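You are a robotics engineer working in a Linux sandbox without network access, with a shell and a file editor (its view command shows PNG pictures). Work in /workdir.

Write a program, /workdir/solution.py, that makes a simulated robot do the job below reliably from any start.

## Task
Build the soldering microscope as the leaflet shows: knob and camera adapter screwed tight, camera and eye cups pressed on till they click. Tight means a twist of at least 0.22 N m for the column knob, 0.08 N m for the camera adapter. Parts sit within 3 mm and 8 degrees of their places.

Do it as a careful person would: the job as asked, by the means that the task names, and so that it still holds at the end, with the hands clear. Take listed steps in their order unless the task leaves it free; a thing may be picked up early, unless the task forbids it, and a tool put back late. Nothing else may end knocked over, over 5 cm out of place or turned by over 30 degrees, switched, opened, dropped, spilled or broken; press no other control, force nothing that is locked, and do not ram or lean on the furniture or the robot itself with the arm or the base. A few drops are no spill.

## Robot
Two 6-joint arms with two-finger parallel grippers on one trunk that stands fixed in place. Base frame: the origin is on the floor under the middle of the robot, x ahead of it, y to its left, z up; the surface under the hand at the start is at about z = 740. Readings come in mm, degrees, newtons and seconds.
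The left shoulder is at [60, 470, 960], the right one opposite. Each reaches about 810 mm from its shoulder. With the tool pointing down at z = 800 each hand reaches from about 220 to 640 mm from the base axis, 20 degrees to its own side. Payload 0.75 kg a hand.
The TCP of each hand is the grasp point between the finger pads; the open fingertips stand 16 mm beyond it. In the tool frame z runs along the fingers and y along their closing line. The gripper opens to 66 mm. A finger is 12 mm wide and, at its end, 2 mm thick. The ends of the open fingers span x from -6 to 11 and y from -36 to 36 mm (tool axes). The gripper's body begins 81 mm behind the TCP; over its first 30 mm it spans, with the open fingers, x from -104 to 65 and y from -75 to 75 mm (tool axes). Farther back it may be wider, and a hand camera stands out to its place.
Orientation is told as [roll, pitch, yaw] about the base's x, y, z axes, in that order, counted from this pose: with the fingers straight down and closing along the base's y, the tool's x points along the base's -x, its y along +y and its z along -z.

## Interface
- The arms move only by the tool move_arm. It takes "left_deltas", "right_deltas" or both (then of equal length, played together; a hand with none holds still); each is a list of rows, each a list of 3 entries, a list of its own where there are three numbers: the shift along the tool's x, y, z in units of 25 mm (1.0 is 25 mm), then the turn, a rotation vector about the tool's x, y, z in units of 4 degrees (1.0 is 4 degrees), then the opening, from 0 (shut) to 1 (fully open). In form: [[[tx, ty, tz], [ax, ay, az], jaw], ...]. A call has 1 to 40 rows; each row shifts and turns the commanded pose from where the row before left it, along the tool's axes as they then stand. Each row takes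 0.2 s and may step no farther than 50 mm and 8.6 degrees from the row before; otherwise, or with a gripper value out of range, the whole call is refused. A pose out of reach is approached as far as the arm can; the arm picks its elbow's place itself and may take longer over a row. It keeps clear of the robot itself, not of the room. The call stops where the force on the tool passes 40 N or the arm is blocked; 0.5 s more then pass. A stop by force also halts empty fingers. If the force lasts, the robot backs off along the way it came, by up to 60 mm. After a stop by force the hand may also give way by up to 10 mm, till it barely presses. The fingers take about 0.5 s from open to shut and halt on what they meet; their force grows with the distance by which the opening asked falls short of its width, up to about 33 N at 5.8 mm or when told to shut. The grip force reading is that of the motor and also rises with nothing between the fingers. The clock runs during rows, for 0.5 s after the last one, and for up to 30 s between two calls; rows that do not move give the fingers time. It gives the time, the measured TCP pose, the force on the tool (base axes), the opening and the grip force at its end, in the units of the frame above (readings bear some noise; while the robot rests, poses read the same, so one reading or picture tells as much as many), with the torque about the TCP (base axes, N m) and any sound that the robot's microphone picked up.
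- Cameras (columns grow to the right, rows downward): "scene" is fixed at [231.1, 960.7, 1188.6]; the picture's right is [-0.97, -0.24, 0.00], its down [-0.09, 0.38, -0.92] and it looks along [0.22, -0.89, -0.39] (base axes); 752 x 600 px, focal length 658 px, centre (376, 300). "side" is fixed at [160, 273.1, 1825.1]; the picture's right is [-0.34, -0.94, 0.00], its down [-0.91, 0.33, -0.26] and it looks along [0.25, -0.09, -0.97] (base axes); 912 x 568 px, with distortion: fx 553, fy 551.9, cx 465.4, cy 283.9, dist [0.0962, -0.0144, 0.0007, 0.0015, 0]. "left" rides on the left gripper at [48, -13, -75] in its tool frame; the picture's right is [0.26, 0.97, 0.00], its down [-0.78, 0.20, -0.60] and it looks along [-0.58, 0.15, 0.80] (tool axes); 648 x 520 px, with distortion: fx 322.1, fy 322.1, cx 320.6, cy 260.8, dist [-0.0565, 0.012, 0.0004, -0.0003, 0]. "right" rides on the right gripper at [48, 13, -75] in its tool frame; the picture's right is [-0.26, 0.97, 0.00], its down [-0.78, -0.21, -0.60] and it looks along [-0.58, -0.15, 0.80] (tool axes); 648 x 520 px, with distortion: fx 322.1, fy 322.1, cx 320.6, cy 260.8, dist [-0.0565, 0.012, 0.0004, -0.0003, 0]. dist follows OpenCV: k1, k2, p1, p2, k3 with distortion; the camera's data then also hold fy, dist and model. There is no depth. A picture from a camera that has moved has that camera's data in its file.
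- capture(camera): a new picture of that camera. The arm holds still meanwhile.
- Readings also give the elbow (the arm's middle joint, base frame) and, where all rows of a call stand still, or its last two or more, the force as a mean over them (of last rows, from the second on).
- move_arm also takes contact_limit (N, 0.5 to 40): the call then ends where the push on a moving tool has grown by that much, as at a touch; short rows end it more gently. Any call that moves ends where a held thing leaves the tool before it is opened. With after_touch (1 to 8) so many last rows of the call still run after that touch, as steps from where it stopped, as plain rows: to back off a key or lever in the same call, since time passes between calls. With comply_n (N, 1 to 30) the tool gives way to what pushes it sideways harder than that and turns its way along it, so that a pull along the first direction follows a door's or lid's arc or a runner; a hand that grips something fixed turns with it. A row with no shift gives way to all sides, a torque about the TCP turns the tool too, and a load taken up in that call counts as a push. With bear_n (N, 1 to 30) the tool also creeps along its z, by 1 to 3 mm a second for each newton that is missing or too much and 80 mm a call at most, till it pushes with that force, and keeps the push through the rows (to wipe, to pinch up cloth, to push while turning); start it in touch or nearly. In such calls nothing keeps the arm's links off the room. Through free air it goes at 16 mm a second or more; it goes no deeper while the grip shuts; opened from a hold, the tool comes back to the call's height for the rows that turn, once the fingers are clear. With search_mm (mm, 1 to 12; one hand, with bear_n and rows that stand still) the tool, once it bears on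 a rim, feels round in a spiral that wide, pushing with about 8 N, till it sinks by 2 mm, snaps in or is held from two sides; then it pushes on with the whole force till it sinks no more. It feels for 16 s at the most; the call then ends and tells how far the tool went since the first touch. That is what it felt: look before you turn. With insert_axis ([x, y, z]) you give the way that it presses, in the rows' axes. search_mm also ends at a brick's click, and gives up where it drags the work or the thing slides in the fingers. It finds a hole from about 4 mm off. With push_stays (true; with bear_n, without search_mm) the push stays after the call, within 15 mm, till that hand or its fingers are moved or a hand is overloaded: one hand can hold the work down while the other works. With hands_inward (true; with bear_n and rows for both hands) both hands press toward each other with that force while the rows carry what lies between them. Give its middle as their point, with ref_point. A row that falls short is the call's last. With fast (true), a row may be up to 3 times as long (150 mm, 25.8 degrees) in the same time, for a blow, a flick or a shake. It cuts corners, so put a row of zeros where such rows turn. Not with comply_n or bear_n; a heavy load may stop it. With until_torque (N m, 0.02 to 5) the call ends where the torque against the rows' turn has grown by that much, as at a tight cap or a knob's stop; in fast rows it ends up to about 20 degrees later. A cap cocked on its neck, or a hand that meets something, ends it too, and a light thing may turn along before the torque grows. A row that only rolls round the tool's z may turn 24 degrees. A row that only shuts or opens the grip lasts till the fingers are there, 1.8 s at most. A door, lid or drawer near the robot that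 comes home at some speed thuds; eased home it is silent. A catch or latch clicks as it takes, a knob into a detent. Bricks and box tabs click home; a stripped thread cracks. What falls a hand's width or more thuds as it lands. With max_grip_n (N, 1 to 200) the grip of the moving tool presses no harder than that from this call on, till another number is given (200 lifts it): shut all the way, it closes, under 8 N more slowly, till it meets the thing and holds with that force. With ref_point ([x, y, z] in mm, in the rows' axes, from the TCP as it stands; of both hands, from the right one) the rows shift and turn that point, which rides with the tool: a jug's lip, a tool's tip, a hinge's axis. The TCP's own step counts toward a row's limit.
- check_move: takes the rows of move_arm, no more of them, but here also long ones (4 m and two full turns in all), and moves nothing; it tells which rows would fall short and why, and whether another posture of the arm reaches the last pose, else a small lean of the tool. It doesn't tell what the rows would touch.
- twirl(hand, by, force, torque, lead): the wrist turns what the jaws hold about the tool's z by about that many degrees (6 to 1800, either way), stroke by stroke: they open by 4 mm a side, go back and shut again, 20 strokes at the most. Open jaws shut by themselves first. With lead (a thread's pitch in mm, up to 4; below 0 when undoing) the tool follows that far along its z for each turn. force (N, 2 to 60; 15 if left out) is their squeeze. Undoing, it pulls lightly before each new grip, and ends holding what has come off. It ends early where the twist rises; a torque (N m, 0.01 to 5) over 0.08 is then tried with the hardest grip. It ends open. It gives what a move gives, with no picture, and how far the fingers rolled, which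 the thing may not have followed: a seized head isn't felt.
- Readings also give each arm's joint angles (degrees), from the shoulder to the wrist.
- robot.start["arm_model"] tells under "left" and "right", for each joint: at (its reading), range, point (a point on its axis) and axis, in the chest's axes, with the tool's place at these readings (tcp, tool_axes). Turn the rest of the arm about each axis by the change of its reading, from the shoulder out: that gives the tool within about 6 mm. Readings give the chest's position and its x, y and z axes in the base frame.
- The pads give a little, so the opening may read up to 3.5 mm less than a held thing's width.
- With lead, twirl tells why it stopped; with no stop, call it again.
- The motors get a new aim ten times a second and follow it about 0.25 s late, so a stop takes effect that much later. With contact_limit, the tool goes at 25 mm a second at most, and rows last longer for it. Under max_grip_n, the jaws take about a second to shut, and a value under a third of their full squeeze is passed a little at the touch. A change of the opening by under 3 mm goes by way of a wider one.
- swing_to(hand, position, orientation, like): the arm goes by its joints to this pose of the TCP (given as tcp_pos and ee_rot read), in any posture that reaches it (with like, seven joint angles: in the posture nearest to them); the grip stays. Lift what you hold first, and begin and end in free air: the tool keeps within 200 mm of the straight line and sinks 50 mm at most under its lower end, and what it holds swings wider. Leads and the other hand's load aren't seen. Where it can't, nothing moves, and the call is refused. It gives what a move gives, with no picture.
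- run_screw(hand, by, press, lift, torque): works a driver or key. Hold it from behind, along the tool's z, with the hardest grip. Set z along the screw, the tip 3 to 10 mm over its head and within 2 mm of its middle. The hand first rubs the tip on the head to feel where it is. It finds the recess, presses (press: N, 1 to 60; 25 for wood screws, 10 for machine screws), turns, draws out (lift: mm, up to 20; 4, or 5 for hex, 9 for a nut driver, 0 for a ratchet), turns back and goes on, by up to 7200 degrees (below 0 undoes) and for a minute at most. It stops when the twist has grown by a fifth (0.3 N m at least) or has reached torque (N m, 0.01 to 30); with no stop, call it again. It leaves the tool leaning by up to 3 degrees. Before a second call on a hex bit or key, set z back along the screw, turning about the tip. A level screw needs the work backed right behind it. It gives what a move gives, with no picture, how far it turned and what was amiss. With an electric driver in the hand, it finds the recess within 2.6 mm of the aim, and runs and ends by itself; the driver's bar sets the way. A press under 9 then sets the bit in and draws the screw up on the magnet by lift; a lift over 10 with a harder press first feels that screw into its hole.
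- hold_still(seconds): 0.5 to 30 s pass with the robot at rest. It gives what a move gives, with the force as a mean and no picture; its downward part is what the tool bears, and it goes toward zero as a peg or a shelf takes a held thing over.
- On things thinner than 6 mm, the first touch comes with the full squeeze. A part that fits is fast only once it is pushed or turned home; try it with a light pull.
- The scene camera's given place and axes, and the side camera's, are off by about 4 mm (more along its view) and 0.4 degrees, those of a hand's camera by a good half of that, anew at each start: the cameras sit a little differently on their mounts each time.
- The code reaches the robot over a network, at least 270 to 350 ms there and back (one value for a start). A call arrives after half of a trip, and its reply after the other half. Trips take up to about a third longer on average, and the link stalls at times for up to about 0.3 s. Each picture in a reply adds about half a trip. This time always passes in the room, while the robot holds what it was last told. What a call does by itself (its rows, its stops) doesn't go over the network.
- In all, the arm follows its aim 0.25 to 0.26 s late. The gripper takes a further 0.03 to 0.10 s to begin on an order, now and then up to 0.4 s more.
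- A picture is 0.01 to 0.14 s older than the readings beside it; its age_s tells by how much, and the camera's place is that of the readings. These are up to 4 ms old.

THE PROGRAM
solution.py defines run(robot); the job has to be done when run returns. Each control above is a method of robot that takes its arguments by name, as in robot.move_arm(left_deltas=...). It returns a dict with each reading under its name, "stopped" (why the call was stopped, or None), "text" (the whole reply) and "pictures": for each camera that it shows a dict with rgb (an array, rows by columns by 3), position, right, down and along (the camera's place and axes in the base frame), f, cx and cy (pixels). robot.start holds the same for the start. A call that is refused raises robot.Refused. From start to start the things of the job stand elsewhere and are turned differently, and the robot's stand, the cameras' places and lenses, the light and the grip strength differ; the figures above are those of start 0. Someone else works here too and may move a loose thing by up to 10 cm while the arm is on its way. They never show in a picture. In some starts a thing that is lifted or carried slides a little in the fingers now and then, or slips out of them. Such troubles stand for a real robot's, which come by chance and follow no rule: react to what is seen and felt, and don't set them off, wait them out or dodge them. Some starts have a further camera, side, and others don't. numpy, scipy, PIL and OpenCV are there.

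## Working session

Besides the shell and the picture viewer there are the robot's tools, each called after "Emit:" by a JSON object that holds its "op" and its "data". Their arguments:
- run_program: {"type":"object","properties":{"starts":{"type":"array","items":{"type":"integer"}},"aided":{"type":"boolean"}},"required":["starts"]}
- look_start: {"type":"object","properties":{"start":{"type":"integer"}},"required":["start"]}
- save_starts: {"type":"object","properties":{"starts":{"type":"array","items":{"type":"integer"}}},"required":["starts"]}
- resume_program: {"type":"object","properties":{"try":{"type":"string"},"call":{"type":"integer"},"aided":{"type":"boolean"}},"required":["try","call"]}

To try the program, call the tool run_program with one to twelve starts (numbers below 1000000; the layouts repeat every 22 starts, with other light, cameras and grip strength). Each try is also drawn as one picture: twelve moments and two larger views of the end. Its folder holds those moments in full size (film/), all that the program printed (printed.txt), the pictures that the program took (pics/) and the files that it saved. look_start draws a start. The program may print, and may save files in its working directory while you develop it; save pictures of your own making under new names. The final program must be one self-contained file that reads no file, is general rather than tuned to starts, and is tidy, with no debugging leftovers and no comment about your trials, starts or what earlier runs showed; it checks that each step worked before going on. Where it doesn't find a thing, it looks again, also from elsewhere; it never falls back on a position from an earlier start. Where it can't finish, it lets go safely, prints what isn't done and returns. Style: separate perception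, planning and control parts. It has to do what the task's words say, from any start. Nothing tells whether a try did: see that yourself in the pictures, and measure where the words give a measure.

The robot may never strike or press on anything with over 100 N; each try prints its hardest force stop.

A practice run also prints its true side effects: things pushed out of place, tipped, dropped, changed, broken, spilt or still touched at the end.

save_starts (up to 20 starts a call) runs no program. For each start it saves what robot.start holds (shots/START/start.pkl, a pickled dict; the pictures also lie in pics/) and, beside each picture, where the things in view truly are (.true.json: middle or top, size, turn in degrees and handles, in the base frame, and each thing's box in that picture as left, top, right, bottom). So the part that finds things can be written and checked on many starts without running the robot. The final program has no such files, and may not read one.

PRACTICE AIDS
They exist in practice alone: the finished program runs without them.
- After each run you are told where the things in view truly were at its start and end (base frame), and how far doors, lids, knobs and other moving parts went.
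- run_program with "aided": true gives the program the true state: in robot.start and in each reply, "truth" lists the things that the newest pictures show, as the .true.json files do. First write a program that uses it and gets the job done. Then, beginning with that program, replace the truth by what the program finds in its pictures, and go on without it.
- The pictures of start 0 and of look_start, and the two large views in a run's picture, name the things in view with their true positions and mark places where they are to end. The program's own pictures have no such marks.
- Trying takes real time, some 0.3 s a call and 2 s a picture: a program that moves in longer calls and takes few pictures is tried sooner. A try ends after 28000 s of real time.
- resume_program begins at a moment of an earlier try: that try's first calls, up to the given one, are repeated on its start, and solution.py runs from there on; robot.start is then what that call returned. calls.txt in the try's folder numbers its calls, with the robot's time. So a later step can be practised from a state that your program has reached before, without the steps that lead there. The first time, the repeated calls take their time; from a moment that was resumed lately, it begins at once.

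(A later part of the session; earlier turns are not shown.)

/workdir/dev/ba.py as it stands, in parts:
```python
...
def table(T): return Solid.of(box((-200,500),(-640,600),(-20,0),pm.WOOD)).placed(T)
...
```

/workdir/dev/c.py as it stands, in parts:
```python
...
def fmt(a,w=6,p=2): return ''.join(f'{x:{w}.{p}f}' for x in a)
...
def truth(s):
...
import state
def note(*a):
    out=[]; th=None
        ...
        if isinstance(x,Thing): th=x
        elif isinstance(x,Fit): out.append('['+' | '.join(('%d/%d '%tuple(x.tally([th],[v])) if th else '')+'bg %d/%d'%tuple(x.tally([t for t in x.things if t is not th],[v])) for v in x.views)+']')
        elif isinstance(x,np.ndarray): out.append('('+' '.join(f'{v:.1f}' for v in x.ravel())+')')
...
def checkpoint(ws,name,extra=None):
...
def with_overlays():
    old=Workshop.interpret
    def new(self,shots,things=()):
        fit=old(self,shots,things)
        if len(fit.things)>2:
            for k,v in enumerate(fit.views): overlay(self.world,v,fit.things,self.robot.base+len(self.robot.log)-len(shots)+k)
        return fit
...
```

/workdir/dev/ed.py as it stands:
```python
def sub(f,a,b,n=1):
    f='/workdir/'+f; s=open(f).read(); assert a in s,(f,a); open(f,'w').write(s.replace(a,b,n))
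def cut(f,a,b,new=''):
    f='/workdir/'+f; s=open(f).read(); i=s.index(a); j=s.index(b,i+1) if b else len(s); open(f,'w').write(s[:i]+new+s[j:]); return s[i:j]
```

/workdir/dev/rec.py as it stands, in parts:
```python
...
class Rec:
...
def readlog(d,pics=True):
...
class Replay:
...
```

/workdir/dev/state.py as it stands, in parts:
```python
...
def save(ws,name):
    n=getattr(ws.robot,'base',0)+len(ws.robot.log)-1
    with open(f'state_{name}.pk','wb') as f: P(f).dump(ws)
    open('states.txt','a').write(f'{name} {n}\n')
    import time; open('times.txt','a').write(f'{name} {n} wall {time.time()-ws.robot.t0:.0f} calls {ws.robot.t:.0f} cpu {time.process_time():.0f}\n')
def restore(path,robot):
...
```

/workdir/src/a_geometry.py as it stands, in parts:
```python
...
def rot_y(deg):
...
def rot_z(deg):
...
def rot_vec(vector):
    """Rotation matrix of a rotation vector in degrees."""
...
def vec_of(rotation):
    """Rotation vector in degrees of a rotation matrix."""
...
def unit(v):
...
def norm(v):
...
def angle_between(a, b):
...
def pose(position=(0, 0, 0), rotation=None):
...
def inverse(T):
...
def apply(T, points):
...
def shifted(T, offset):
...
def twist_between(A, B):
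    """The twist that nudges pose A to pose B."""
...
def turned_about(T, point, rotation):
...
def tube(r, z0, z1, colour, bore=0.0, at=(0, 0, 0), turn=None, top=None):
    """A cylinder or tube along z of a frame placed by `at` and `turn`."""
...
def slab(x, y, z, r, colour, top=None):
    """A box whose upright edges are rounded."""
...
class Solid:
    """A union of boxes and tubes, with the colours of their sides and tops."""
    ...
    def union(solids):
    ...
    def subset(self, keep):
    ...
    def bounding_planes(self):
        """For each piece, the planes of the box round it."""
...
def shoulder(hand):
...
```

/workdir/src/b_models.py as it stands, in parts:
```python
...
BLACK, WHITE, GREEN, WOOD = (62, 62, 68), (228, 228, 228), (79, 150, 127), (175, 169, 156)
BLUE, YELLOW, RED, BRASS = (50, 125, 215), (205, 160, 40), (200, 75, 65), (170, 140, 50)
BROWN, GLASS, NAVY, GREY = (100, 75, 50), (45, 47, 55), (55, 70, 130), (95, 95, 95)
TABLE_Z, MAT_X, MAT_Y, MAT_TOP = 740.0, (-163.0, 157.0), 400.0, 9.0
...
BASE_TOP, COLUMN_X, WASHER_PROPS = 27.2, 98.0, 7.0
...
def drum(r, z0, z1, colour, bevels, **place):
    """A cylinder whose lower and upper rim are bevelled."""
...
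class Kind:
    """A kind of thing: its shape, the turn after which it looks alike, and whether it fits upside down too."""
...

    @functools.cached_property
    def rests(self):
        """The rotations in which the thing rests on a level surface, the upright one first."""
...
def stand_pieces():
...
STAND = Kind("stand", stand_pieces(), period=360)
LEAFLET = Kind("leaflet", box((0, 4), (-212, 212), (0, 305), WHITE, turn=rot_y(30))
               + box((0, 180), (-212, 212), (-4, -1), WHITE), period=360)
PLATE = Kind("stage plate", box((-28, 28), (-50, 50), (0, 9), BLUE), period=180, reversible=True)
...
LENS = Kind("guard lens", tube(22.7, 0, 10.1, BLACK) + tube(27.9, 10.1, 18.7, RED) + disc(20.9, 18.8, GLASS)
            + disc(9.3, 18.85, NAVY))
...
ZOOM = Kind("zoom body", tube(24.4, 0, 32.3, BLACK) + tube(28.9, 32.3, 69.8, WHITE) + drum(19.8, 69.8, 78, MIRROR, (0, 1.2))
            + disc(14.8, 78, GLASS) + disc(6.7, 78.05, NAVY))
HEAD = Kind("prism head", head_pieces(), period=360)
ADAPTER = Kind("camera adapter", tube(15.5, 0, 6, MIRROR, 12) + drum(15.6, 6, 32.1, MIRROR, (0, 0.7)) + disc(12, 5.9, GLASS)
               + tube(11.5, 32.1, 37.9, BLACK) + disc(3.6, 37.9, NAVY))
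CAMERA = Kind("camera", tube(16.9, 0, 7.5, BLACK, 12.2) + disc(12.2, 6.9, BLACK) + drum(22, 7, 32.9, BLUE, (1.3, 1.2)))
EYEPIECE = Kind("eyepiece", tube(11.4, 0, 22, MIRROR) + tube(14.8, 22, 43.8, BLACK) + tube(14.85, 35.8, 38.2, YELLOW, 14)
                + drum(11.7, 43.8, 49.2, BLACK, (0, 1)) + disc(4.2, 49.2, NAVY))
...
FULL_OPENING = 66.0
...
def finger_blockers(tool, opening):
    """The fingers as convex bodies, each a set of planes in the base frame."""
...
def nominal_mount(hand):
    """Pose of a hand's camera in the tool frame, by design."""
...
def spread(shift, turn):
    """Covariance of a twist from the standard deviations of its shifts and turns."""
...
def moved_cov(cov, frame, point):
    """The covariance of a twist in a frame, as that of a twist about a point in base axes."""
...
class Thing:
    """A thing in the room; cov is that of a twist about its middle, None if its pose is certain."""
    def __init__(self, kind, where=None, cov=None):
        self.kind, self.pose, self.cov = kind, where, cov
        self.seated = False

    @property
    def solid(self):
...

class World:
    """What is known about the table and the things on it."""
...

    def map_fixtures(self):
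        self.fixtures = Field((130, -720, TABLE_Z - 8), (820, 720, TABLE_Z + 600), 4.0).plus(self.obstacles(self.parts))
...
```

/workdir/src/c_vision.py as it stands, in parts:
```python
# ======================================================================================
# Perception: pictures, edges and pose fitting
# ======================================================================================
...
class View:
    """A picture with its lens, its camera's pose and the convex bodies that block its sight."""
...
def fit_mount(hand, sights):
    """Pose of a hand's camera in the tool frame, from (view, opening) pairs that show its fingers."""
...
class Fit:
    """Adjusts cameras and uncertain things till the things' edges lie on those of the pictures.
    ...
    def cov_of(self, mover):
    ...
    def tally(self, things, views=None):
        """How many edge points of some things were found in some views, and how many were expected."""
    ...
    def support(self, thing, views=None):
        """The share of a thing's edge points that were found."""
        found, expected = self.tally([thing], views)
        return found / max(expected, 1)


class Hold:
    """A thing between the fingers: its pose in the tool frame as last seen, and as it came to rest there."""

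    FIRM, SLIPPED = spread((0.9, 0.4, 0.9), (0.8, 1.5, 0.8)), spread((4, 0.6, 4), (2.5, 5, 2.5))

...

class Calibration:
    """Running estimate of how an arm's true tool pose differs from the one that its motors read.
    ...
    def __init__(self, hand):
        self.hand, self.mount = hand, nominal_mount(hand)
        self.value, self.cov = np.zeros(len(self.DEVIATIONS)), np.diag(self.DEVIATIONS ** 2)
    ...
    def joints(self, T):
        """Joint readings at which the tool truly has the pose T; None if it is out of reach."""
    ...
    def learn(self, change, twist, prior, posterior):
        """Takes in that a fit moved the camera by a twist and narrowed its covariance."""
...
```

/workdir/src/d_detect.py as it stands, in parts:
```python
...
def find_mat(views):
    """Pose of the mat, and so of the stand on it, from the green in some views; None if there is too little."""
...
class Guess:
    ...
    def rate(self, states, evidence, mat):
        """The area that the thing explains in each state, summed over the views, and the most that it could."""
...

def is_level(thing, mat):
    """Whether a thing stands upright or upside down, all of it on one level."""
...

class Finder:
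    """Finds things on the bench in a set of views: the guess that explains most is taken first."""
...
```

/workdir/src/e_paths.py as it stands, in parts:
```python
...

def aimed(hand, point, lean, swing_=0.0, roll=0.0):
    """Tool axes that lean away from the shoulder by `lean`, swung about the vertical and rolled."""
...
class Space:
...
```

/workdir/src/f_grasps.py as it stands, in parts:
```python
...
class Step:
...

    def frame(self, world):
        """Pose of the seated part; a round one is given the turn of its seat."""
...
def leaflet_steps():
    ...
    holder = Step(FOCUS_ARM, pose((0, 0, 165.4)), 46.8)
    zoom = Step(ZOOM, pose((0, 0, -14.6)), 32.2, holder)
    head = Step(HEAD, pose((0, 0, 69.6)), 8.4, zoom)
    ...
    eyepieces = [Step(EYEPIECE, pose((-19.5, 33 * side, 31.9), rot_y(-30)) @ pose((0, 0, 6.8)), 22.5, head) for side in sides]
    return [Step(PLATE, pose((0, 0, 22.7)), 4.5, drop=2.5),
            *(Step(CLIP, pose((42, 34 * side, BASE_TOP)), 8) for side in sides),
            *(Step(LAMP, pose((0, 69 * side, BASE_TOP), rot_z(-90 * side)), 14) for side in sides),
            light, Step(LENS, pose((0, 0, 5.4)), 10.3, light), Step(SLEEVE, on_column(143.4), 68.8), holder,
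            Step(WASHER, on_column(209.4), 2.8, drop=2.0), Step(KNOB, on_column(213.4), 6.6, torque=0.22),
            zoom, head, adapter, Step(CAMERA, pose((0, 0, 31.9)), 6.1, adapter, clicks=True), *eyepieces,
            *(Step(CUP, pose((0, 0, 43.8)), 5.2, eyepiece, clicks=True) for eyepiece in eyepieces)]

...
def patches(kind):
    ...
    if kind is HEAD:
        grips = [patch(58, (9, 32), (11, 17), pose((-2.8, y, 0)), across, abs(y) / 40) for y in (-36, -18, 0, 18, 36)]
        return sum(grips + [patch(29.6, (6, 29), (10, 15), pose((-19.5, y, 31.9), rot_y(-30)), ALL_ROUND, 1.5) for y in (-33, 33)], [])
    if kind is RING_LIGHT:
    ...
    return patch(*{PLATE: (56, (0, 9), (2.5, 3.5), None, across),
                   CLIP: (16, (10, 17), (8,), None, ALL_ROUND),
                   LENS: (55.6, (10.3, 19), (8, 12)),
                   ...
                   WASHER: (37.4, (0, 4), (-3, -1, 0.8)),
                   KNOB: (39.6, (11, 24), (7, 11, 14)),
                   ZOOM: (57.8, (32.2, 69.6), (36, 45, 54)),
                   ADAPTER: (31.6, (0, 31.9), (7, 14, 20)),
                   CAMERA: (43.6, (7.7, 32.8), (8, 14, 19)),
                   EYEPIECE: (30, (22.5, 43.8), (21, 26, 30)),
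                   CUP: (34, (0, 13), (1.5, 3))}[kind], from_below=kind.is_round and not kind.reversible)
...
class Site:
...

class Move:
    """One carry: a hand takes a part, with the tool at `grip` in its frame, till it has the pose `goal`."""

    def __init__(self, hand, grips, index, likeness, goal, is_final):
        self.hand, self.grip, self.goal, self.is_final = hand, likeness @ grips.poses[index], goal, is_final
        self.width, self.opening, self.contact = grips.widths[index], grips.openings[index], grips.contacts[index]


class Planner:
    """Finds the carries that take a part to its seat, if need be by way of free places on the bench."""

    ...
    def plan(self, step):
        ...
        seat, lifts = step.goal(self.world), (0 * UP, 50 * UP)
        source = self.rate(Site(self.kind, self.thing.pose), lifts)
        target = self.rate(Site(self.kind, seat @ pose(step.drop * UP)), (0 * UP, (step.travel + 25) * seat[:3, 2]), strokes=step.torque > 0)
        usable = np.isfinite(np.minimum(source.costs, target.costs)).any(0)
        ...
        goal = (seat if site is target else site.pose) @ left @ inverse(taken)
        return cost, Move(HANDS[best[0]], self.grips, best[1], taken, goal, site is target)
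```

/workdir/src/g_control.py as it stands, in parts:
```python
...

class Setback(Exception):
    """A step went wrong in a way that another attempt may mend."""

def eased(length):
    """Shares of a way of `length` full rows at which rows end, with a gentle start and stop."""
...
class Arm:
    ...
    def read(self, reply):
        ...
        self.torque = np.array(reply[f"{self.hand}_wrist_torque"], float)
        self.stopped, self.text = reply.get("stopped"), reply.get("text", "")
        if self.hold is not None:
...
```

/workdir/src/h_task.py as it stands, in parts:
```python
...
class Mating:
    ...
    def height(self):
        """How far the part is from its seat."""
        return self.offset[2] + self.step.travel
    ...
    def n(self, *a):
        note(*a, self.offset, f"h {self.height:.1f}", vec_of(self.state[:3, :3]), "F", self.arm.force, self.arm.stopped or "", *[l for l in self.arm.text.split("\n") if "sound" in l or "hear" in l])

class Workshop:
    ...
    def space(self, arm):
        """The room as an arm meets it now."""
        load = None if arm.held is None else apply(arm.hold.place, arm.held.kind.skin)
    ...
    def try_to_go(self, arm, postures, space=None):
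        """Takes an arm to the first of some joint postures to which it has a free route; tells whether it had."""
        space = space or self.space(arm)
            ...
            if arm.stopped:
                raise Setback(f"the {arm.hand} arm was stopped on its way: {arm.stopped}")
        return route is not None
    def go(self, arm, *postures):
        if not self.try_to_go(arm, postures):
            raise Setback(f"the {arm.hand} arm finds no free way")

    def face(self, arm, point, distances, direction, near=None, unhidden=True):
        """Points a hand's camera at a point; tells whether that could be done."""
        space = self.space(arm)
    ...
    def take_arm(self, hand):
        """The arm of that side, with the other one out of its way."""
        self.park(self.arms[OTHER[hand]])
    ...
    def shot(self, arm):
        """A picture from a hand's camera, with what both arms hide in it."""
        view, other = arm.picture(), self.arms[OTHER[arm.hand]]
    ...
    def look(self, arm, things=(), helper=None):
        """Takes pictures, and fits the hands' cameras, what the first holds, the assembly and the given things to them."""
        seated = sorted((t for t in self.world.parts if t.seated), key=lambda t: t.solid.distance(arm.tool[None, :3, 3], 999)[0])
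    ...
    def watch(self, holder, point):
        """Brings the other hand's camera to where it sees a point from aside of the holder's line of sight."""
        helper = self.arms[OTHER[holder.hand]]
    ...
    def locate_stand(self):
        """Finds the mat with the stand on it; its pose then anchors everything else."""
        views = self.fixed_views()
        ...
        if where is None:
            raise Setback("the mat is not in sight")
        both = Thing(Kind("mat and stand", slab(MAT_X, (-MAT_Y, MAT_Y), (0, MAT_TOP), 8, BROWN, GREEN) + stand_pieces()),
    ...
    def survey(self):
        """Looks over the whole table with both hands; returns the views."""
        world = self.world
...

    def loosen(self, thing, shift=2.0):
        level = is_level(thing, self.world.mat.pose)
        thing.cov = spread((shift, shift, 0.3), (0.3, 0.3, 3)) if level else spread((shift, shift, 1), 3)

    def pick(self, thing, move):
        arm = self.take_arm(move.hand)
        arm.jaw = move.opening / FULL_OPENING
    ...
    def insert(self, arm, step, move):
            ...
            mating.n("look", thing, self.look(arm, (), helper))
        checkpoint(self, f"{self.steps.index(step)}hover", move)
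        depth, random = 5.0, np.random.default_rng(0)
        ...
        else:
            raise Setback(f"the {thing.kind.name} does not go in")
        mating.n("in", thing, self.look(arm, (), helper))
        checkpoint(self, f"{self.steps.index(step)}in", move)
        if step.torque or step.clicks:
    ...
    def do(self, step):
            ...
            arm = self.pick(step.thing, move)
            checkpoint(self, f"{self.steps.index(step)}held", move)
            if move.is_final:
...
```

```bash
cd /workdir; python3 - <<'E'
import sys; sys.path.insert(0,'dev')
from ed import *
f='src/b_models.py'
sub(f,'''drum(22, 7, 32.9, BLUE, (1.3, 1.2)))''','''drum(22, 7, 33, BLUE, (1.5, 1.2))
              + sum((tube(22.04, z - 0.6, z + 0.6, BLACK, 21) for z in (20.2, 24.2, 28.2)), []))''')
f='src/f_grasps.py'
cut(f,'    zoom = Step(','    return [Step(PLATE','''    zoom = Step(ZOOM, pose((0, 0, -14.8)), 32.2, holder)
    head = Step(HEAD, pose((0, 0, 69.8)), 8.2, zoom)
    adapter = Step(ADAPTER, pose((8.3, 0, 31.6)), 5.2, head, torque=0.08)
    eyepieces = [Step(EYEPIECE, pose((-20.4, 33 * side, 31.6), rot_y(-30)) @ pose((0, 0, 7.1)), 22, head) for side in sides]
''')
sub(f,'Step(LENS, pose((0, 0, 5.4)), 10.3, light)','Step(LENS, pose((0, 0, 5.5)), 10, light)')
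sub(f,'Step(CAMERA, pose((0, 0, 31.9)), 6.1,','Step(CAMERA, pose((0, 0, 32.1)), 5.8,')
sub(f,'pose((0, 0, 43.8)), 5.2, eyepiece','pose((0, 0, 43.8)), 5.4, eyepiece')
sub(f,'pose((-2.8, y, 0))','pose((-3.7, y, 0))')
sub(f,'pose((-19.5, y, 31.9), rot_y(-30))','pose((-20.4, y, 31.6), rot_y(-30))')
sub(f,'CLIP: (16, (10, 17), (8,), None, ALL_ROUND)','CLIP: (15.8, (9.7, 15.5), (8,), None, ALL_ROUND)')
sub(f,'KNOB: (39.6, (11, 24), (7, 11, 14))','KNOB: (39.6, (10, 22), (7, 11, 14))')
sub(f,'CAMERA: (43.6, (7.7, 32.8)','CAMERA: (44, (8.5, 32)')
sub(f,'ADAPTER: (31.6, (0, 31.9), (7, 14, 20))','ADAPTER: (31.3, (0, 31.5), (7, 14, 20))')
sub(f,'EYEPIECE: (30, (22.5, 43.8)','EYEPIECE: (29.7, (22, 43.8)')
E
cat > dev/o3.py <<'E'
from c import *
for d in sorted(glob.glob('/workdir/runs/01[3-9]*')+glob.glob('/workdir/runs/020*')):
    if not os.path.exists(d+'/log.pk'): continue
    Lg=readlog(d); picks=0; out=[]
    for i,(n,k,r) in enumerate(Lg):
        if n!='move_arm': continue
        h='left' if 'left_deltas' in k else 'right'; rows=k[h+'_deltas']
        if rows[-1][2]==0 and Lg[i-1][2][h+'_opening']>r[h+'_opening']+3 and not r.get('stopped'): picks+=1; z0=r[h+'_tcp_pos'][2]; i0=i
        if r.get('stopped'): out.append(f"call {i} (+{i-i0 if picks else 0}) pick#{picks} dz {r[h+'_tcp_pos'][2]-(z0 if picks else 0):.0f} open {r[h+'_opening']:.0f} {r['stopped'][:70]}")
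    print(os.path.basename(d),'picks',picks,*out,sep=' | ')
E
python3 dev/o3.py
```

```text
Traceback (most recent call last):
  File "/workdir/dev/o3.py", line 8, in <module>
    if rows[-1][2]==0 and Lg[i-1][2][h+'_opening']>r[h+'_opening']+3 and not r.get('stopped'): picks+=1; z0=r[h+'_tcp_pos'][2]; i0=i
                          ~~~~~~~~~~^^^^^^^^^^^^^^
KeyError: 'left_opening'
```

```bash
cd /workdir; sed -i "s/if rows\[-1\]\[2\]==0 and Lg\[i-1\]\[2\]\[h+'_opening'\]>/if rows[-1][2]==0 and [l for l in Lg[:i] if h+'_opening' in l[2]][-1][2][h+'_opening']>/" dev/o3.py; python3 dev/o3.py; du -sh runs; df -h /workdir | tail -1
```

```text
013_start12 | picks | 3 | call 71 (+5) pick#1 dz 32 open 0 stopped in row 7 (left hand): the held thing left the tool; the comman
013_start8 | picks | 4 | call 140 (+3) pick#4 dz 35 open 0 stopped in row 37 (right hand): the held thing left the tool; the comm
014_start12 | picks | 0
015_start8 | picks | 0
016_start34 | picks | 1
017_start34 | picks | 8
017_start35 | picks | 8
018_start34 | picks | 1
019_start34 | picks | 3
019_start35 | picks | 3
019_start7 | picks | 2
019_start9 | picks | 3
020_start34 | picks | 3
020_start35 | picks | 4
020_start7 | picks | 5
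020_start9 | picks | 5
2.0G	runs
/dev/vda        252G  3.7G   78G   5% /
```

```bash
cd /workdir
cat > src/h_scene.py <<'E'
# ======================================================================================
# Control: taking the arms round the room, and looking
# ======================================================================================


class Workshop:
    """The two arms and what they know of the table."""

    def __init__(self, robot):
        self.robot, self.world = robot, World()
        self.arms = {hand: Arm(robot, hand) for hand in HANDS}
        for hand, arm in self.arms.items():
            arm.partner = self.arms[OTHER[hand]]

    def space(self, arm):
        """The room as an arm meets it now."""
        load = None if arm.held is None else apply(arm.hold.place, arm.held.kind.skin)
        field = self.world.field([arm.held], [arm.partner.solid])
        return Space(arm.calibration, field, max(arm.opening, arm.jaw * FULL_OPENING), load)

    def try_to_go(self, arm, postures, space=None):
        """Takes an arm to the first of some joint postures to which it has a free route; tells whether it had."""
        space = space or self.space(arm)
        routes = (space.route(arm.q, q) for q in itertools.islice((q for q in postures if q is not None), 4))
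        route = next(filter(None, routes), None)
        if route is not None:
            arm.travel(*route)
            if arm.stopped:
                raise Setback(f"the {arm.hand} arm was stopped on its way: {arm.stopped}")
        return route is not None

    def go(self, arm, tools):
        """Takes the tool to the first of some poses that leaves it room, or else to the roomiest."""
        space = self.space(arm)
        postures = [q for q in map(arm.calibration.joints, tools) if q is not None]
        if not self.try_to_go(arm, sorted(postures, key=lambda q: -min(space.gap(q), 17.0)), space):
            raise Setback(f"the {arm.hand} arm finds no free way")

    def face(self, arm, point, distances, direction, near=None, unhidden=True):
        """Points a hand's camera at a point; tells whether that could be done."""
        space = self.space(arm)
        obstacles = Solid.union([self.world.obstacles([arm.held, arm.partner.held]), arm.partner.solid]) if unhidden else None
        return self.try_to_go(arm, space.lookouts(point, distances, direction, arm.q if near is None else near, obstacles), space)

    def park(self, arm):
        """Takes an arm out of the way, if it has a free route."""
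        return np.abs(arm.q - PARKED).max() < 6 or self.try_to_go(arm, [PARKED])

    def take_arm(self, hand):
        """The arm of that side, with the other one out of its way."""
        arm = self.arms[hand]
        if not (self.park(arm.partner) or (self.park(arm) and self.park(arm.partner))):
            raise Setback(f"the {arm.partner.hand} arm finds no way out")
        return arm

    def shot(self, arm):
        """A picture from a hand's camera, with what both arms hide in it."""
        view, other = arm.picture(), arm.partner
        camera = inverse(arm.tool @ arm.calibration.mount)
        view.blockers = finger_blockers(camera @ arm.tool, arm.opening) + finger_blockers(camera @ other.tool, other.opening)
        view.blockers += other.solid.subset(np.s_[2:]).placed(camera).bounding_planes()
        return arm, view, arm.q

    def look(self, arm, things=(), helper=None, earlier=()):
        """Takes pictures, and fits the hands' cameras, what the first holds, the assembly and the given things to them."""
        seated = sorted((t for t in self.world.parts if t.seated), key=lambda t: t.solid.distance(arm.tool[None, :3, 3], 999)[0])
        shots = [self.shot(a) for a in (arm, helper) if a is not None]
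        return self.interpret(shots, list(dict.fromkeys([*things, *seated[:4]])), earlier)

    def interpret(self, shots, things=(), earlier=()):
        """Fits cameras and things to new shots and earlier views, and learns from that where the arms truly are."""
        world, (holder, first, posture), marks = self.world, shots[0], [self.world.mat, self.world.stand, *things]
        changes = [arm.calibration.place(view, q) for arm, view, q in shots]
        views, hold = [view for _, view, _ in shots] + list(earlier), holder.hold
        before = {mover: mover.pose for mover in [*things, *views]}

        def run_fit():
            for mover, where in before.items():
                mover.pose = where
            if hold is not None:
                hold.ready(first.pose @ inverse(holder.calibration.mount))
            return Fit(views, marks + [holder.held] * (hold is not None), world, holder.held).run()

        fit = run_fit()
        if hold is not None:
            if hold.has_slipped(fit, holder.calibration.mount):
                fit = run_fit()
            hold.take_in(fit, holder.calibration.mount)
        placed = False
        for (arm, view, _), change in reversed(list(zip(shots, changes))):
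            found, expected = fit.tally(marks, [view])
            placed = found > max(25, 0.5 * expected) or (placed and fit.support(holder.held, views[1:]) > 0.5)
            if placed:
                arm.calibration.learn(change, twist_between(before[view], view.pose), view.cov, fit.cov_of(view))
                view.cov = fit.cov_of(view)
            else:
                view.pose = before[view]
        for thing in things:
            if fit.support(thing) < 0.5:
                thing.pose = before[thing]
        if hold is not None:
            holder.held.pose = holder.calibration.tool(posture) @ hold.place
        return fit

    def watch(self, holder, point):
        """Brings the other hand's camera to where it sees a point from aside of the holder's line of sight."""
        helper, across = holder.partner, unit(holder.tool[:3, 1] * [1, 1, 0])
        natural = unit((point - shoulder(helper.hand)) * [1, 1, 0])
        direction = unit(across * np.sign(across @ natural) + natural) - 0.4 * UP
        return helper if self.face(helper, point, (150, 190, 250, 320), direction) else None

    def locate_stand(self):
        """Finds the mat with the stand on it; its pose then anchors everything else."""
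        pictures = {name: picture for name, picture in self.robot.start["pictures"].items() if name not in HANDS}
        for _ in range(3):
            views = [View(picture) for picture in pictures.values()]
            where = find_mat(views)
            if where is not None:
                both = Thing(MAT_WITH_STAND, where, spread((8, 8, 0), (0, 0, 1.5)))
                Fit(views, [both], self.world).run()
                self.world.mat.pose = self.world.stand.pose = both.pose
                return
            pictures = {name: self.robot.capture(camera=name)["pictures"][name] for name in pictures}
        raise Setback("the mat is not in sight")

    def sweep(self, arm, spots, turn=0.0):
        """Shots from above of some points of the bench, each from its distance and from a side of its own."""
        shots = []
        for index, (point, distance) in enumerate(spots):
            direction = unit(point - shoulder(arm.hand)) * [0.5, 0.5, 0] + rot_z(140 * index + turn) @ [0.25, 0, -1]
            if self.face(arm, point, (distance, distance + 70), direction, unhidden=False):
                shots.append(self.shot(arm))
        return shots

    def survey(self, turn=0.0):
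        """Looks over the whole table with both hands; returns the views."""
        views = []
        for hand in HANDS:
            arm, side = self.take_arm(hand), SIDE[hand]
            spots = [((0, 40 * side), 360), ((-50, 0), 330)]
            for row, y in enumerate((80, 200, 320, 450)):
                spots += [((x, y * side), 265 + x / 8) for x in (-140, 20, 180)[::1 - 2 * (row % 2)]]
            shots = self.sweep(arm, [(apply(self.world.mat.pose, (*spot, 15)), distance) for spot, distance in spots], turn)
            if not arm.calibration.is_mounted:
                arm.calibration.mount = fit_mount(hand, [(view, arm.opening) for _, view, _ in shots[::3]])
                arm.calibration.is_mounted = True
                for _, view, _ in shots:
                    view.blockers = finger_blockers(inverse(arm.calibration.mount), arm.opening)
            views += [self.interpret([shot]).views[0] for shot in shots]
        return views

    def take_stock(self):
        """Finds all that is on the table, with the arms kept well above it meanwhile."""
        world = self.world
        self.locate_stand()
        behind = apply(world.stand.pose, (COLUMN_X + 90, 0, 0))[0]
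        world.clutter = [Solid.of(box((190, 1300), (-1200, 1200), (TABLE_Z, TABLE_Z + 85), WOOD)
                                  + box((behind, 1300), (-1200, 1200), (TABLE_Z, TABLE_Z + 280), WOOD))]
        world.map_fixtures()
        finder = Finder(self.survey(), world)
        world.clutter = []
        finder.find_leaflet()
        finder.find_cloths()
        finder.find(world.parts)
        world.map_fixtures()

    def search(self, point=None, turn=0.0):
        """Looks for the parts that have gone astray, round a point or else all over the table."""
        world = self.world
        for arm in self.arms.values():
            arm.jaw = 1.0
        if point is None:
            views = self.survey(turn)
        else:
            arm = self.take_arm(min(HANDS, key=lambda hand: norm(point - shoulder(hand))))
            spots = [(np.r_[point[:2], TABLE_Z + 20] + rot_z(turn + angle) @ (55, 0, 0), 270) for angle in (0, 90, 180, 270)]
            views = [self.interpret([shot]).views[0] for shot in self.sweep(arm, spots, turn)]
        if views:
            for thing in [t for t in world.parts if t.pose is not None and not t.seated]:
                world.loosen(thing)
                nearest = sorted(views, key=lambda view: norm(view.eye - thing.middle))[:4]
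                where, fit = thing.pose, Fit(nearest, [thing], world).run(rough=False)
                if fit.support(thing) < 0.6:
                    thing.pose = None if fit.misses(thing) else where
            Finder(views, world).find([t for t in world.parts if t.pose is None])
E
cat > src/i_job.py <<'E'
# ======================================================================================
# The job: building step by step
# ======================================================================================

SEATED = spread(0.3, (0.2, 0.2, 0.6))


class Mating:
    """A part on its way to its seat; its places are those of its mouth, in a frame at the mate's entrance."""

    def __init__(self, world, arm, step, move):
        self.world, self.arm, self.step = world, arm, step
        self.mouth = inverse(move.goal) @ step.goal(world) @ pose(step.mouth)

    @property
    def gate(self):
        return self.step.goal(self.world) @ pose(self.step.mouth + self.step.travel * UP)

    @property
    def axis(self):
        return self.gate[:3, 2]

    @property
    def state(self):
        return inverse(self.gate) @ self.step.thing.pose @ self.mouth

    @property
    def offset(self):
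        return self.state[:3, 3]

    @property
    def height(self):
        """How far the part is from its seat."""
        return self.offset[2] + self.step.travel

    def place(self, height, aside=(0, 0), turn=None):
        """The part's pose with its mouth at some height over the entrance."""
        return self.gate @ pose((*aside, height), turn) @ inverse(self.mouth)

    def tool(self, height, aside=(0, 0), turn=None):
        return self.place(height, aside, turn) @ inverse(self.arm.hold.place)

    def n(self, *a):
        note(*a, self.offset, f"h {self.height:.1f}", vec_of(self.state[:3, :3]), "F", self.arm.force, self.arm.stopped or "", self.arm.sound)


class Builder:
    """Takes the steps of the leaflet one by one; one arm works while the other watches or is parked."""

    ATTEMPTS = 7

    def __init__(self, robot):
        self.shop, self.steps = Workshop(robot), leaflet_steps()
        self.world, self.arms = self.shop.world, self.shop.arms
        self.move, self.astray = None, None

    def planner(self, thing):
        return Planner(self.world, {hand: arm.calibration for hand, arm in self.arms.items()}, thing)

    def plan(self, step):
        """Chooses the part for a step and its next carry."""
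        things = [t for t in self.world.parts if t.kind is step.kind and not t.seated and t.pose is not None]
        options = [(*self.planner(thing).plan(step), thing) for thing in things]
        _, move, thing = min(options, key=lambda option: option[0], default=(0, None, None))
        if move is None:
            raise Setback(f"there is no {step.kind.name} in reach")
        step.thing, self.move = thing, move
        return move

    def lose(self, thing, why):
        self.astray, thing.pose = thing.middle, None
        return Setback(f"the {thing.kind.name} {why}")

    def inspect(self, arm, thing, earlier=()):
        """Looks at a loose part and at those round it, and notes which are no longer there."""
        others = [t for t in self.world.parts if t.pose is not None and not t.seated and t is not thing]
        others = sorted(others, key=lambda t: norm(t.middle - thing.middle))[:0 if earlier else 3]
        for loose in (thing, *others):
            self.world.loosen(loose, 2.0 if loose is thing else 0.7)
        fit = self.shop.look(arm, [thing, *others], earlier=earlier)
        note("inspect", thing, fit, *[f"{t.kind.name} {fit.tally([t])}" for t in others])
        for loose in (thing, *others):
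            if fit.misses(loose, fit.views[:1], 0.45 if loose is thing else 0.25):
                raise self.lose(loose, "is not where it was")
        return fit.views[0]

    def pick(self, thing, move):
        """Takes a part up; returns the arm, or None if the part lies otherwise than was thought."""
        shop, planned = self.shop, thing.pose
        arm = shop.take_arm(move.hand)
        arm.jaw = move.opening / FULL_OPENING

        def tool(back):
            return thing.pose @ move.grip @ pose(-back * UP)

        sight, side = (tool(0) @ arm.calibration.mount)[:3, 2], tool(0)[:3, 1]
        slant = sight * [0.7, 0.7, 1] + side * math.copysign(0.6, side @ (thing.middle - shoulder(arm.hand))) - 0.2 * UP
        shop.face(arm, thing.middle, np.add((150, 200, 280), thing.kind.radius), slant, arm.calibration.joints(tool(30)))
        far = self.inspect(arm, thing)
        if thing.kind.difference(planned, thing.pose) > 6:
            return None
        shop.go(arm, [tool(back) for back in (45, 60, 80)])
        if norm(arm.tool[:3, 3] - tool(0)[:3, 3]) > 54:
            arm.glide(tool(45), 10.0)
        run_up = RunUp(arm, tool(10), -tool(0)[:3, 2])
        run_up.to(tool(28))
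        run_up.learn(tool(28), 0.9)
        self.inspect(arm, thing, [far])
        for _ in range(3):
            run_up.to(tool(0))
            miss = twist_between(tool(0), arm.tool)[:3]
            note("in", miss)
            if norm(miss) < 1.6 or arm.stopped:
                break
            run_up.learn(tool(0), 0.7)
        if norm(miss) > 3.5:
            raise Setback(f"the fingers do not get round the {thing.kind.name}")
        grip = inverse(arm.tool) @ thing.pose
        arm.set_jaw(0, 5)
        note("shut", move.width, arm.opening)
        if not -4.5 < arm.opening - move.width < 2.5:
            raise Setback(f"the fingers have not closed on the {thing.kind.name}")
        arm.hold = Hold(thing, shifted(grip, [0, -apply(grip, move.grip[:3, 3])[1], 0]), move.contact)
        arm.glide(shifted(arm.tool, move.lift))
        before = arm.hold.place
        note("held", thing, self.look(arm), twist_between(before, arm.hold.place))
        return arm

    def look(self, arm, helper=None):
        """Looks at a held part, and makes sure that it is still there."""
        fit = self.shop.look(arm, (), helper)
        if arm.opening < self.move.width - 6:
            raise Setback(f"the {arm.held.kind.name} has slipped from the fingers")
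        return fit

    def let_go(self, arm):
        arm.relax()
        thing, arm.hold = arm.held, None
        arm.set_jaw(self.move.opening, 4)
        arm.glide(arm.tool @ pose(-38 * UP), 10.0)
        return thing

    def set_down(self, arm, goal):
        def tool(rise):
            return shifted(goal, rise * UP) @ inverse(arm.hold.place)

        self.shop.go(arm, [tool(rise) for rise in (30, 50, 80)])
        self.look(arm)
        arm.glide(tool(-1.0), 7.0)
        for _ in range(2):
            if arm.held.pose[2, 3] > goal[2, 3] + 1.5:
                arm.glide(tool(-2.0), 3.0)
        note("down", twist_between(tool(0), arm.tool), arm.force)
        self.inspect(arm, self.let_go(arm))

    def enter(self, arm, mating):
        """Brings a held part's mouth into its mate; returns the arm that watches, if there is one."""
        shop, step, thing = self.shop, mating.step, arm.held
        shop.go(arm, [mating.tool(height) for height in (30, 45)])
        mating.n("above", thing, self.look(arm))
        helper = shop.watch(arm, mating.gate[:3, 3] + 8 * mating.axis)
        run_up = RunUp(arm, mating.tool(0), mating.axis)
        for height, gain in ((15, 0.9), (4, 0.7)):
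            run_up.to(mating.tool(height))
            run_up.learn(mating.tool(height), gain)
            mating.n("hover", thing, self.look(arm, helper))
        checkpoint(self, f"{self.steps.index(step)}hover", (mating, helper, run_up))
        depth, random = 5.0, np.random.default_rng(0)
        for attempt in range(14):
            aside = random.normal(size=2) * 0.06 * attempt
            run_up.to(mating.tool(-depth, aside))
            mating.n("try", aside)
            if mating.offset[2] < -min(2.2, 0.7 * step.travel):
                mating.n("in", thing, self.look(arm, helper))
                if mating.offset[2] < -min(1.8, 0.55 * step.travel) and norm(mating.offset[:2]) < 2.5:
                    return helper
            else:
                run_up.learn(mating.tool(0, aside), 0.6, mating.axis)
                if attempt % 3 == 1:
                    mating.n("look", thing, self.look(arm, helper))
        raise Setback(f"the {thing.kind.name} does not go in")

    def slide_home(self, arm, mating, helper):
        step = mating.step
        if mating.height > 4:
            arm.glide(mating.tool(1 - step.travel), 7.0)
            mating.n("slid")
        for _ in range(3):
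            arm.push(arm.postures_along(arm.line(mating.tool(-step.travel - 1.5), 3.0)), -3 * mating.axis)
            mating.n("pressed")
            if mating.height < 1 + step.drop:
                break
        mating.n("look", step.thing, self.look(arm, helper))

    def confirm(self, arm, mating, helper):
        """Looks at a part that was let go, and makes sure that it sits in its place."""
        step, thing = mating.step, mating.step.thing
        thing.cov = spread(1.5, 2.0)
        fit = self.shop.look(arm, [thing], helper)
        mating.n("left", thing, fit)
        if fit.support(thing) < 0.6:
            tilts = [None] + [rot_vec(rot_z(turn) @ (10, 0, 0)) for turn in (0, 90, 180, 270)]
            places = [mating.place(height, turn=tilt) for height in np.linspace(-step.travel, 0, 3) for tilt in tilts]
            if best_place(thing, places, spread(2.5, 4.0), fit.views, self.world) < 0.5:
                raise self.lose(thing, "is not in its place")
            mating.n("found")
        if abs(mating.height) > 2 or norm(mating.offset[:2]) > 2.2 or angle_between(mating.state[:3, 2], UP) > 6:
            raise Setback(f"the {thing.kind.name} does not sit right")
        thing.cov, thing.seated = SEATED, True

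    def insert(self, arm, step, move):
        mating = Mating(self.world, arm, step, move)
        if step.torque or step.clicks:
            self.shop.go(arm, [mating.tool(height) for height in (30, 45)])
            checkpoint(self, f"{self.steps.index(step)}above", mating)
            raise SystemExit
        helper = self.enter(arm, mating)
        checkpoint(self, f"{self.steps.index(step)}in", (mating, helper))
        self.slide_home(arm, mating, helper)
        self.let_go(arm)
        self.confirm(arm, mating, helper)

    def recover(self, step):
        """Gets the hands free after a setback."""
        for arm in self.arms.values():
            if arm.held is not None and arm.opening < self.move.width - 6:
                self.lose(arm.held, "has fallen")
                arm.hold = None
            if arm.held is not None:
                arm.relax()
                arm.glide(shifted(arm.tool, step.way_out(self.world, arm.held, 20.0)))
                self.shop.park(arm.partner)
                self.look(arm)
                self.set_down(arm, self.planner(arm.held).put_away(arm.hand, arm.hold.place, self.move))
            elif arm.jaw == 0 or self.shop.space(arm).gap(arm.q) < 5:
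                self.let_go(arm)

    def find_strays(self, step, attempt):
        def is_missing():
            return any(t.kind is step.kind and t.pose is None for t in self.world.parts)

        if self.astray is not None:
            point, self.astray = self.astray, None
            self.shop.search(point, 45 * attempt)
            note("searched", [t.kind.name for t in self.world.parts if t.pose is None])
        if is_missing():
            self.shop.search(None, 70 * (attempt + 1))
            note("surveyed", [t.kind.name for t in self.world.parts if t.pose is None])

    def carry(self, step):
        """Carries a part for a step to its seat, by way of the bench if need be."""
        for _ in range(6):
            move = self.plan(step)
            note("==", step.kind.name, move.hand, move.is_final, angle_between((move.goal @ move.grip)[:3, 2], -UP))
            arm = self.pick(step.thing, move)
            if arm is not None:
                checkpoint(self, f"{self.steps.index(step)}held")
                if move.is_final:
                    return self.insert(arm, step, move)
                self.set_down(arm, move.goal)
        raise Setback(f"the {step.kind.name} does not get to its place")

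    def do(self, step):
        for attempt in range(self.ATTEMPTS):
            try:
                if attempt:
                    self.recover(step)
                self.find_strays(step, attempt)
                return self.carry(step)
            except Setback as setback:
                note("SETBACK", setback)
                print(f"Trying again: {setback}.")
                if self.move is not None and step.thing is not None and step.thing.pose is not None:
                    step.thing.shunned.append(self.move)
        raise Setback(f"the {step.kind.name} could not be fitted")
E
mv src/h_task.py /tmp/h_task_old.py
python3 - <<'E'
import sys; sys.path.insert(0,'dev')
from ed import *
f='src/b_models.py'
sub(f,'LEAFLET = Kind','MAT_WITH_STAND = Kind("mat with stand", slab(MAT_X, (-MAT_Y, MAT_Y), (0, MAT_TOP), 8, BROWN, GREEN) + stand_pieces())\nLEAFLET = Kind')
sub(f,'''    @functools.cached_property
    def rests''','''    def difference(self, a, b):
        """How far apart, at most, two poses put the points of the thing."""
        return np.linalg.norm(apply(a, self.skin) - apply(b, self.skin), axis=1).max()

    @functools.cached_property
    def rests''')
sub(f,'        self.seated = False\n','        self.seated, self.shunned = False, []\n')
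s=cut('src/d_detect.py','def is_level','class Finder')
sub(f,'class World:',s+'class World:')
sub(f,'    def map_fixtures','''    def loosen(self, thing, shift=2.0):
        """Lets a loose thing's pose be fitted anew, as far as what it rests on allows."""
        level = is_level(thing, self.mat.pose)
        thing.cov = spread((shift, shift, 0.3), (0.3, 0.3, 1.5 * shift)) if level else spread((shift, shift, 0.7 * shift), 1.5 * shift)

    def map_fixtures''')
f='src/c_vision.py'
cut(f,'class Hold:','class Calibration','''def best_place(thing, places, cov, views, world):
    """Fits a thing from each of some poses and leaves it at the best; returns the support that it has there."""
    kept, trials = [(view, view.pose) for view in views], []
    for thing.pose in places:
        thing.cov = cov
        found, expected = Fit(views, [thing], world).run().tally([thing])
        trials.append((found / (expected + 10), thing.pose))
        for view, where in kept:
            view.pose = where
    support, thing.pose = max(trials, key=lambda trial: trial[0])
    return support


class Hold:
    """A thing between the fingers: its pose in the tool frame as last seen, and as it came to rest there."""

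    FIRM, SLIPPED = spread((0.9, 0.4, 0.9), (0.8, 1.5, 0.8)), spread((4, 0.6, 4), (2.5, 5, 2.5))

    def __init__(self, thing, place, contact):
        self.thing, self.place, self.rest, self.contact = thing, place, place, contact

    def ready(self, tool):
        """Readies the thing for a fit in which it has not slipped."""
        self.thing.pose = tool @ self.rest
        self.thing.cov = moved_cov(self.FIRM, tool @ pose(self.contact), self.thing.middle)

    def has_slipped(self, fit, mount):
        """Whether a slide, or a turn about the closing line, explains the views of a fit clearly better."""
        thing, views = self.thing, fit.views
        kept = [(mover, mover.pose, mover.cov) for mover in (thing, *views)]
        found, expected = fit.tally([thing])
        least_support = best = found / (expected + 4) + 0.1
        tool = views[0].pose @ inverse(mount)
        grip = tool @ pose(self.contact)
        for pivot in (0, 9, -9, 18, -18, 28, -28, 40, -40):
            if best > (0.88 if pivot == 0 else 0.72):
                break
            for view, where, _ in kept[1:]:
                view.pose, view.cov = where, fit.cov_of(view)
            thing.pose = turned_about(tool @ self.place, grip[:3, 3], rot_vec(pivot * grip[:3, 1]))
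            thing.cov = moved_cov(self.SLIPPED, grip, thing.middle)
            found, expected = Fit(views, [thing], fit.world, thing).run().tally([thing])
            if found / (expected + 4) > max(best, 0.55):
                best, self.rest = found / (expected + 4), mount @ inverse(views[0].pose) @ thing.pose
        for mover, mover.pose, mover.cov in kept:
            pass
        if best > least_support:
            note("SLIP", least_support - 0.1, best, twist_between(self.place @ pose(thing.kind.middle), self.rest @ pose(thing.kind.middle)))
        return best > least_support

    def take_in(self, fit, mount):
        if fit.support(self.thing) > 0.4:
            self.place = mount @ inverse(fit.views[0].pose) @ self.thing.pose


''')
sub(f,'''        for mover, mover.pose, mover.cov in kept:
            pass
''','''        for mover, where, cov in kept:
            mover.pose, mover.cov = where, cov
''')
sub(f,'''    for thing.pose in places:
        thing.cov = cov
''','''    for place in places:
        thing.pose, thing.cov = place, cov
''')
sub(f,'''        return found / max(expected, 1)
''','''        return found / max(expected, 1)

    def misses(self, thing, views=None, share=0.35):
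        """Whether a thing should show well in the views, but does not."""
        found, expected = self.tally([thing], views)
        return expected > 25 and found < share * expected
''')
sub(f,'self.hand, self.mount = hand, nominal_mount(hand)','self.hand, self.mount, self.is_mounted = hand, nominal_mount(hand), False')
f='src/g_control.py'
sub(f,'''self.stopped, self.text = reply.get("stopped"), reply.get("text", "")''','''self.stopped = reply.get("stopped")
        self.sound = " ".join(line for line in reply.get("text", "").lower().splitlines() if "sound" in line or "hear" in line or "click" in line)''')
f='src/f_grasps.py'
sub(f,'''    def frame(self, world):''','''    def way_out(self, world, thing, spare):
        """The shift that takes a part off this mate, or else just up, with some room to spare."""
        seat = self.goal(world) @ pose(self.mouth)
        mouth = apply(inverse(seat), apply(thing.pose, self.mouth if thing.pose[2, 2] > 0 else 2 * thing.kind.middle))
        if norm(mouth[:2]) < 6 and -5 < mouth[2] < self.travel + 5:
            return seat[:3, 2] * (self.travel - mouth[2] + spare)
        return 2 * spare * UP

    def frame(self, world):''')
cut(f,'class Move:','class Planner','''class Move:
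    """One carry: a hand takes a part, with the tool at `grip` in its frame, lifts it and brings it to the pose `goal`."""

    def __init__(self, hand, grips, index, likeness, lift, goal, is_final):
        self.hand, self.index, self.grip = hand, index, likeness @ grips.poses[index]
        self.lift, self.goal, self.is_final = lift, goal, is_final
        self.width, self.opening, self.contact = grips.widths[index], grips.openings[index], grips.contacts[index]


''')
sub(f,'''        source = self.rate(Site(self.kind, self.thing.pose), lifts)
''','''        lift = step.way_out(self.world, self.thing, 25.0)
        source = self.rate(Site(self.kind, self.thing.pose), (0 * UP, lift))
        for failed in self.thing.shunned:
            alike = (self.grips.poses[:, :3, :3] * self.grips.poses[failed.index, :3, :3]).sum((1, 2)) - 3
            source.costs[HANDS.index(failed.hand)] += 2.5 * np.exp(6 * alike)
''')
sub(f,'taken, goal, site is target)\n','''taken, lift, goal, site is target)

    def put_away(self, hand, place, move):
        """A pose on the bench at which a hand can leave the part, which it holds at a place in its tool frame."""
        self.grips = copy.copy(self.grips)
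        self.grips.poses, self.grips.openings, self.grips.costs = inverse(place)[None], np.array([move.opening]), np.zeros(1)
        sites, hand = [self.rate(site, (0 * UP, 50 * UP)) for site in self.resting_places(self.kind.rests)], HANDS.index(hand)
        site = min(sites, key=lambda site: site.cost + site.costs[hand, 0], default=None)
        if site is None or np.isinf(site.costs[hand, 0]):
            raise Setback(f"there is no room to put the {self.kind.name} down")
        return site.pose @ site.likenesses[site.choice[hand, 0]]
''')
s=cut('src/g_control.py','class Setback','def eased'); sub('src/e_paths.py','def aimed',s+'def aimed')
sub('dev/state.py',"n=getattr(ws.robot,'base',0)+len(ws.robot.log)-1","robot=ws.shop.robot; n=getattr(robot,'base',0)+len(robot.log)-1")
sub('dev/state.py',"{time.time()-ws.robot.t0:.0f} calls {ws.robot.t:.0f}","{time.time()-robot.t0:.0f} calls {robot.t:.0f}")
sub('dev/c.py',"""    def new(self,shots,things=()):
        fit=old(self,shots,things)
        if len(fit.things)>2:
            for k,v in enumerate(fit.views): overlay""","""    def new(self,shots,things=(),earlier=()):
        fit=old(self,shots,things,earlier)
        if len(fit.things)>2:
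            for k,v in enumerate(fit.views[:len(shots)]): overlay""")
sub('dev/c.py',"""        elif isinstance(x,Fit): out.append('['""","""        elif isinstance(x,Fit): out.append(vs_truth(th)+'['""")
sub('dev/c.py',"def note(*a):","""def vs_truth(th):
    r=Rec.current; tr=r and r.truth
    tr=tr and (tr['things'] if isinstance(tr,dict) else tr)
    c=[np.array(t['centre']) for t in tr or [] if th is not None and th.pose is not None and th.kind.name in t['name'] and th.kind is not CAMERA]
    return 'T(%s)'%fmt(min((th.middle-x for x in c),key=norm),3,0) if c else ''
def note(*a):""")
sub('src/c_vision.py','note("SLIP", least_support - 0.1, best,','note("SLIP", f"{least_support - 0.1:.2f} {best:.2f}",')
E
sed -n '67,80p' src/d_detect.py
cat > solution.py <<'E'
import sys; sys.path.insert(0,'/workdir/dev')
from c import *
with_overlays()
def run(robot):
    b=Builder(Rec(robot)); b.ATTEMPTS=3; b.shop.take_stock(); checkpoint(b,'stock')
    try:
        for i,step in list(enumerate(b.steps))[5:]:
            b.do(step); checkpoint(b,f'{i}done')
    except Setback as e: note('GAVE UP',e)
    except SystemExit: pass
E
cat > dev/o4.py <<'E'
from c import *
r=Replay('/workdir/runs/021_start0'); os.chdir('/tmp')
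b=Builder(r); t=time.time(); b.shop.take_stock(); print(time.time()-t)
for th in b.world.parts:
    c=[np.array(t['centre']) for t in truth(0) if th.kind.name in t['name']]
    print(th.kind.name, None if th.pose is None else (min((th.middle-x for x in c),key=norm,default=0), th.pose[:3,2]))
for s in b.steps[:6]: m=b.plan(s); print(s.kind.name,m.hand,m.is_final,m.lift)
print(b.planner(s.thing).put_away(m.hand,inverse(m.grip),m))
E
python3 dev/o4.py
```

```text
class Evidence:
    """What each place of a view says for or against a yet unknown thing of each paint being there.

    Votes lie on a pinhole grid of half the picture's resolution; what is known to be there, on one of a quarter.
    """

    def __init__(self, view, world, without=()):
        self.view, self.focal, self.half = view, view.focal[0] / 2, (view.size * 0.135).astype(int) * 2
        x, y = np.meshgrid(*(np.arange(-half, half) + 0.5 for half in self.half))
        rays = np.stack([x, y, np.full(x.shape, self.focal)], -1) @ view.pose[:3, :3].T
        uv = view.project(view.eye + rays)
        colours = sample(cv2.GaussianBlur(view.image, (3, 3), 0.7), uv)
        self.rays = unit(rays[::2, ::2] + rays[1::2, 1::2]).astype(np.float32)
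        blocked = np.isfinite(view.blocked_depth(self.rays.reshape(-1, 3))).reshape(self.rays.shape[:2])
63.155264377593994
stage plate None
stage clip (array([ 1.06,  0.39, -0.15]), array([-0.09, -0.  ,  1.  ]))
stage clip (array([ 42.45, 138.2 ,  -0.81]), array([ 0.02, -0.96,  0.27]))
spot lamp None
spot lamp None
ring light None
guard lens None
spacer sleeve None
focus arm None
column washer None
column knob (array([0.67, 0.3 , 0.21]), array([-0.,  0.,  1.]))
zoom body None
prism head None
camera adapter None
camera None
eyepiece (array([1.07, 0.57, 0.73]), array([-0.,  0.,  1.]))
eyepiece None
eye cup None
eye cup NoneTraceback (most recent call last):
  File "/workdir/dev/o4.py", line 7, in <module>
    for s in b.steps[:6]: m=b.plan(s); print(s.kind.name,m.hand,m.is_final,m.lift)
                            ~~~~~~^^^
  File "/workdir/src/i_job.py", line 66, in plan
    raise Setback(f"there is no {step.kind.name} in reach")
load.Setback: there is no stage plate in reach
```

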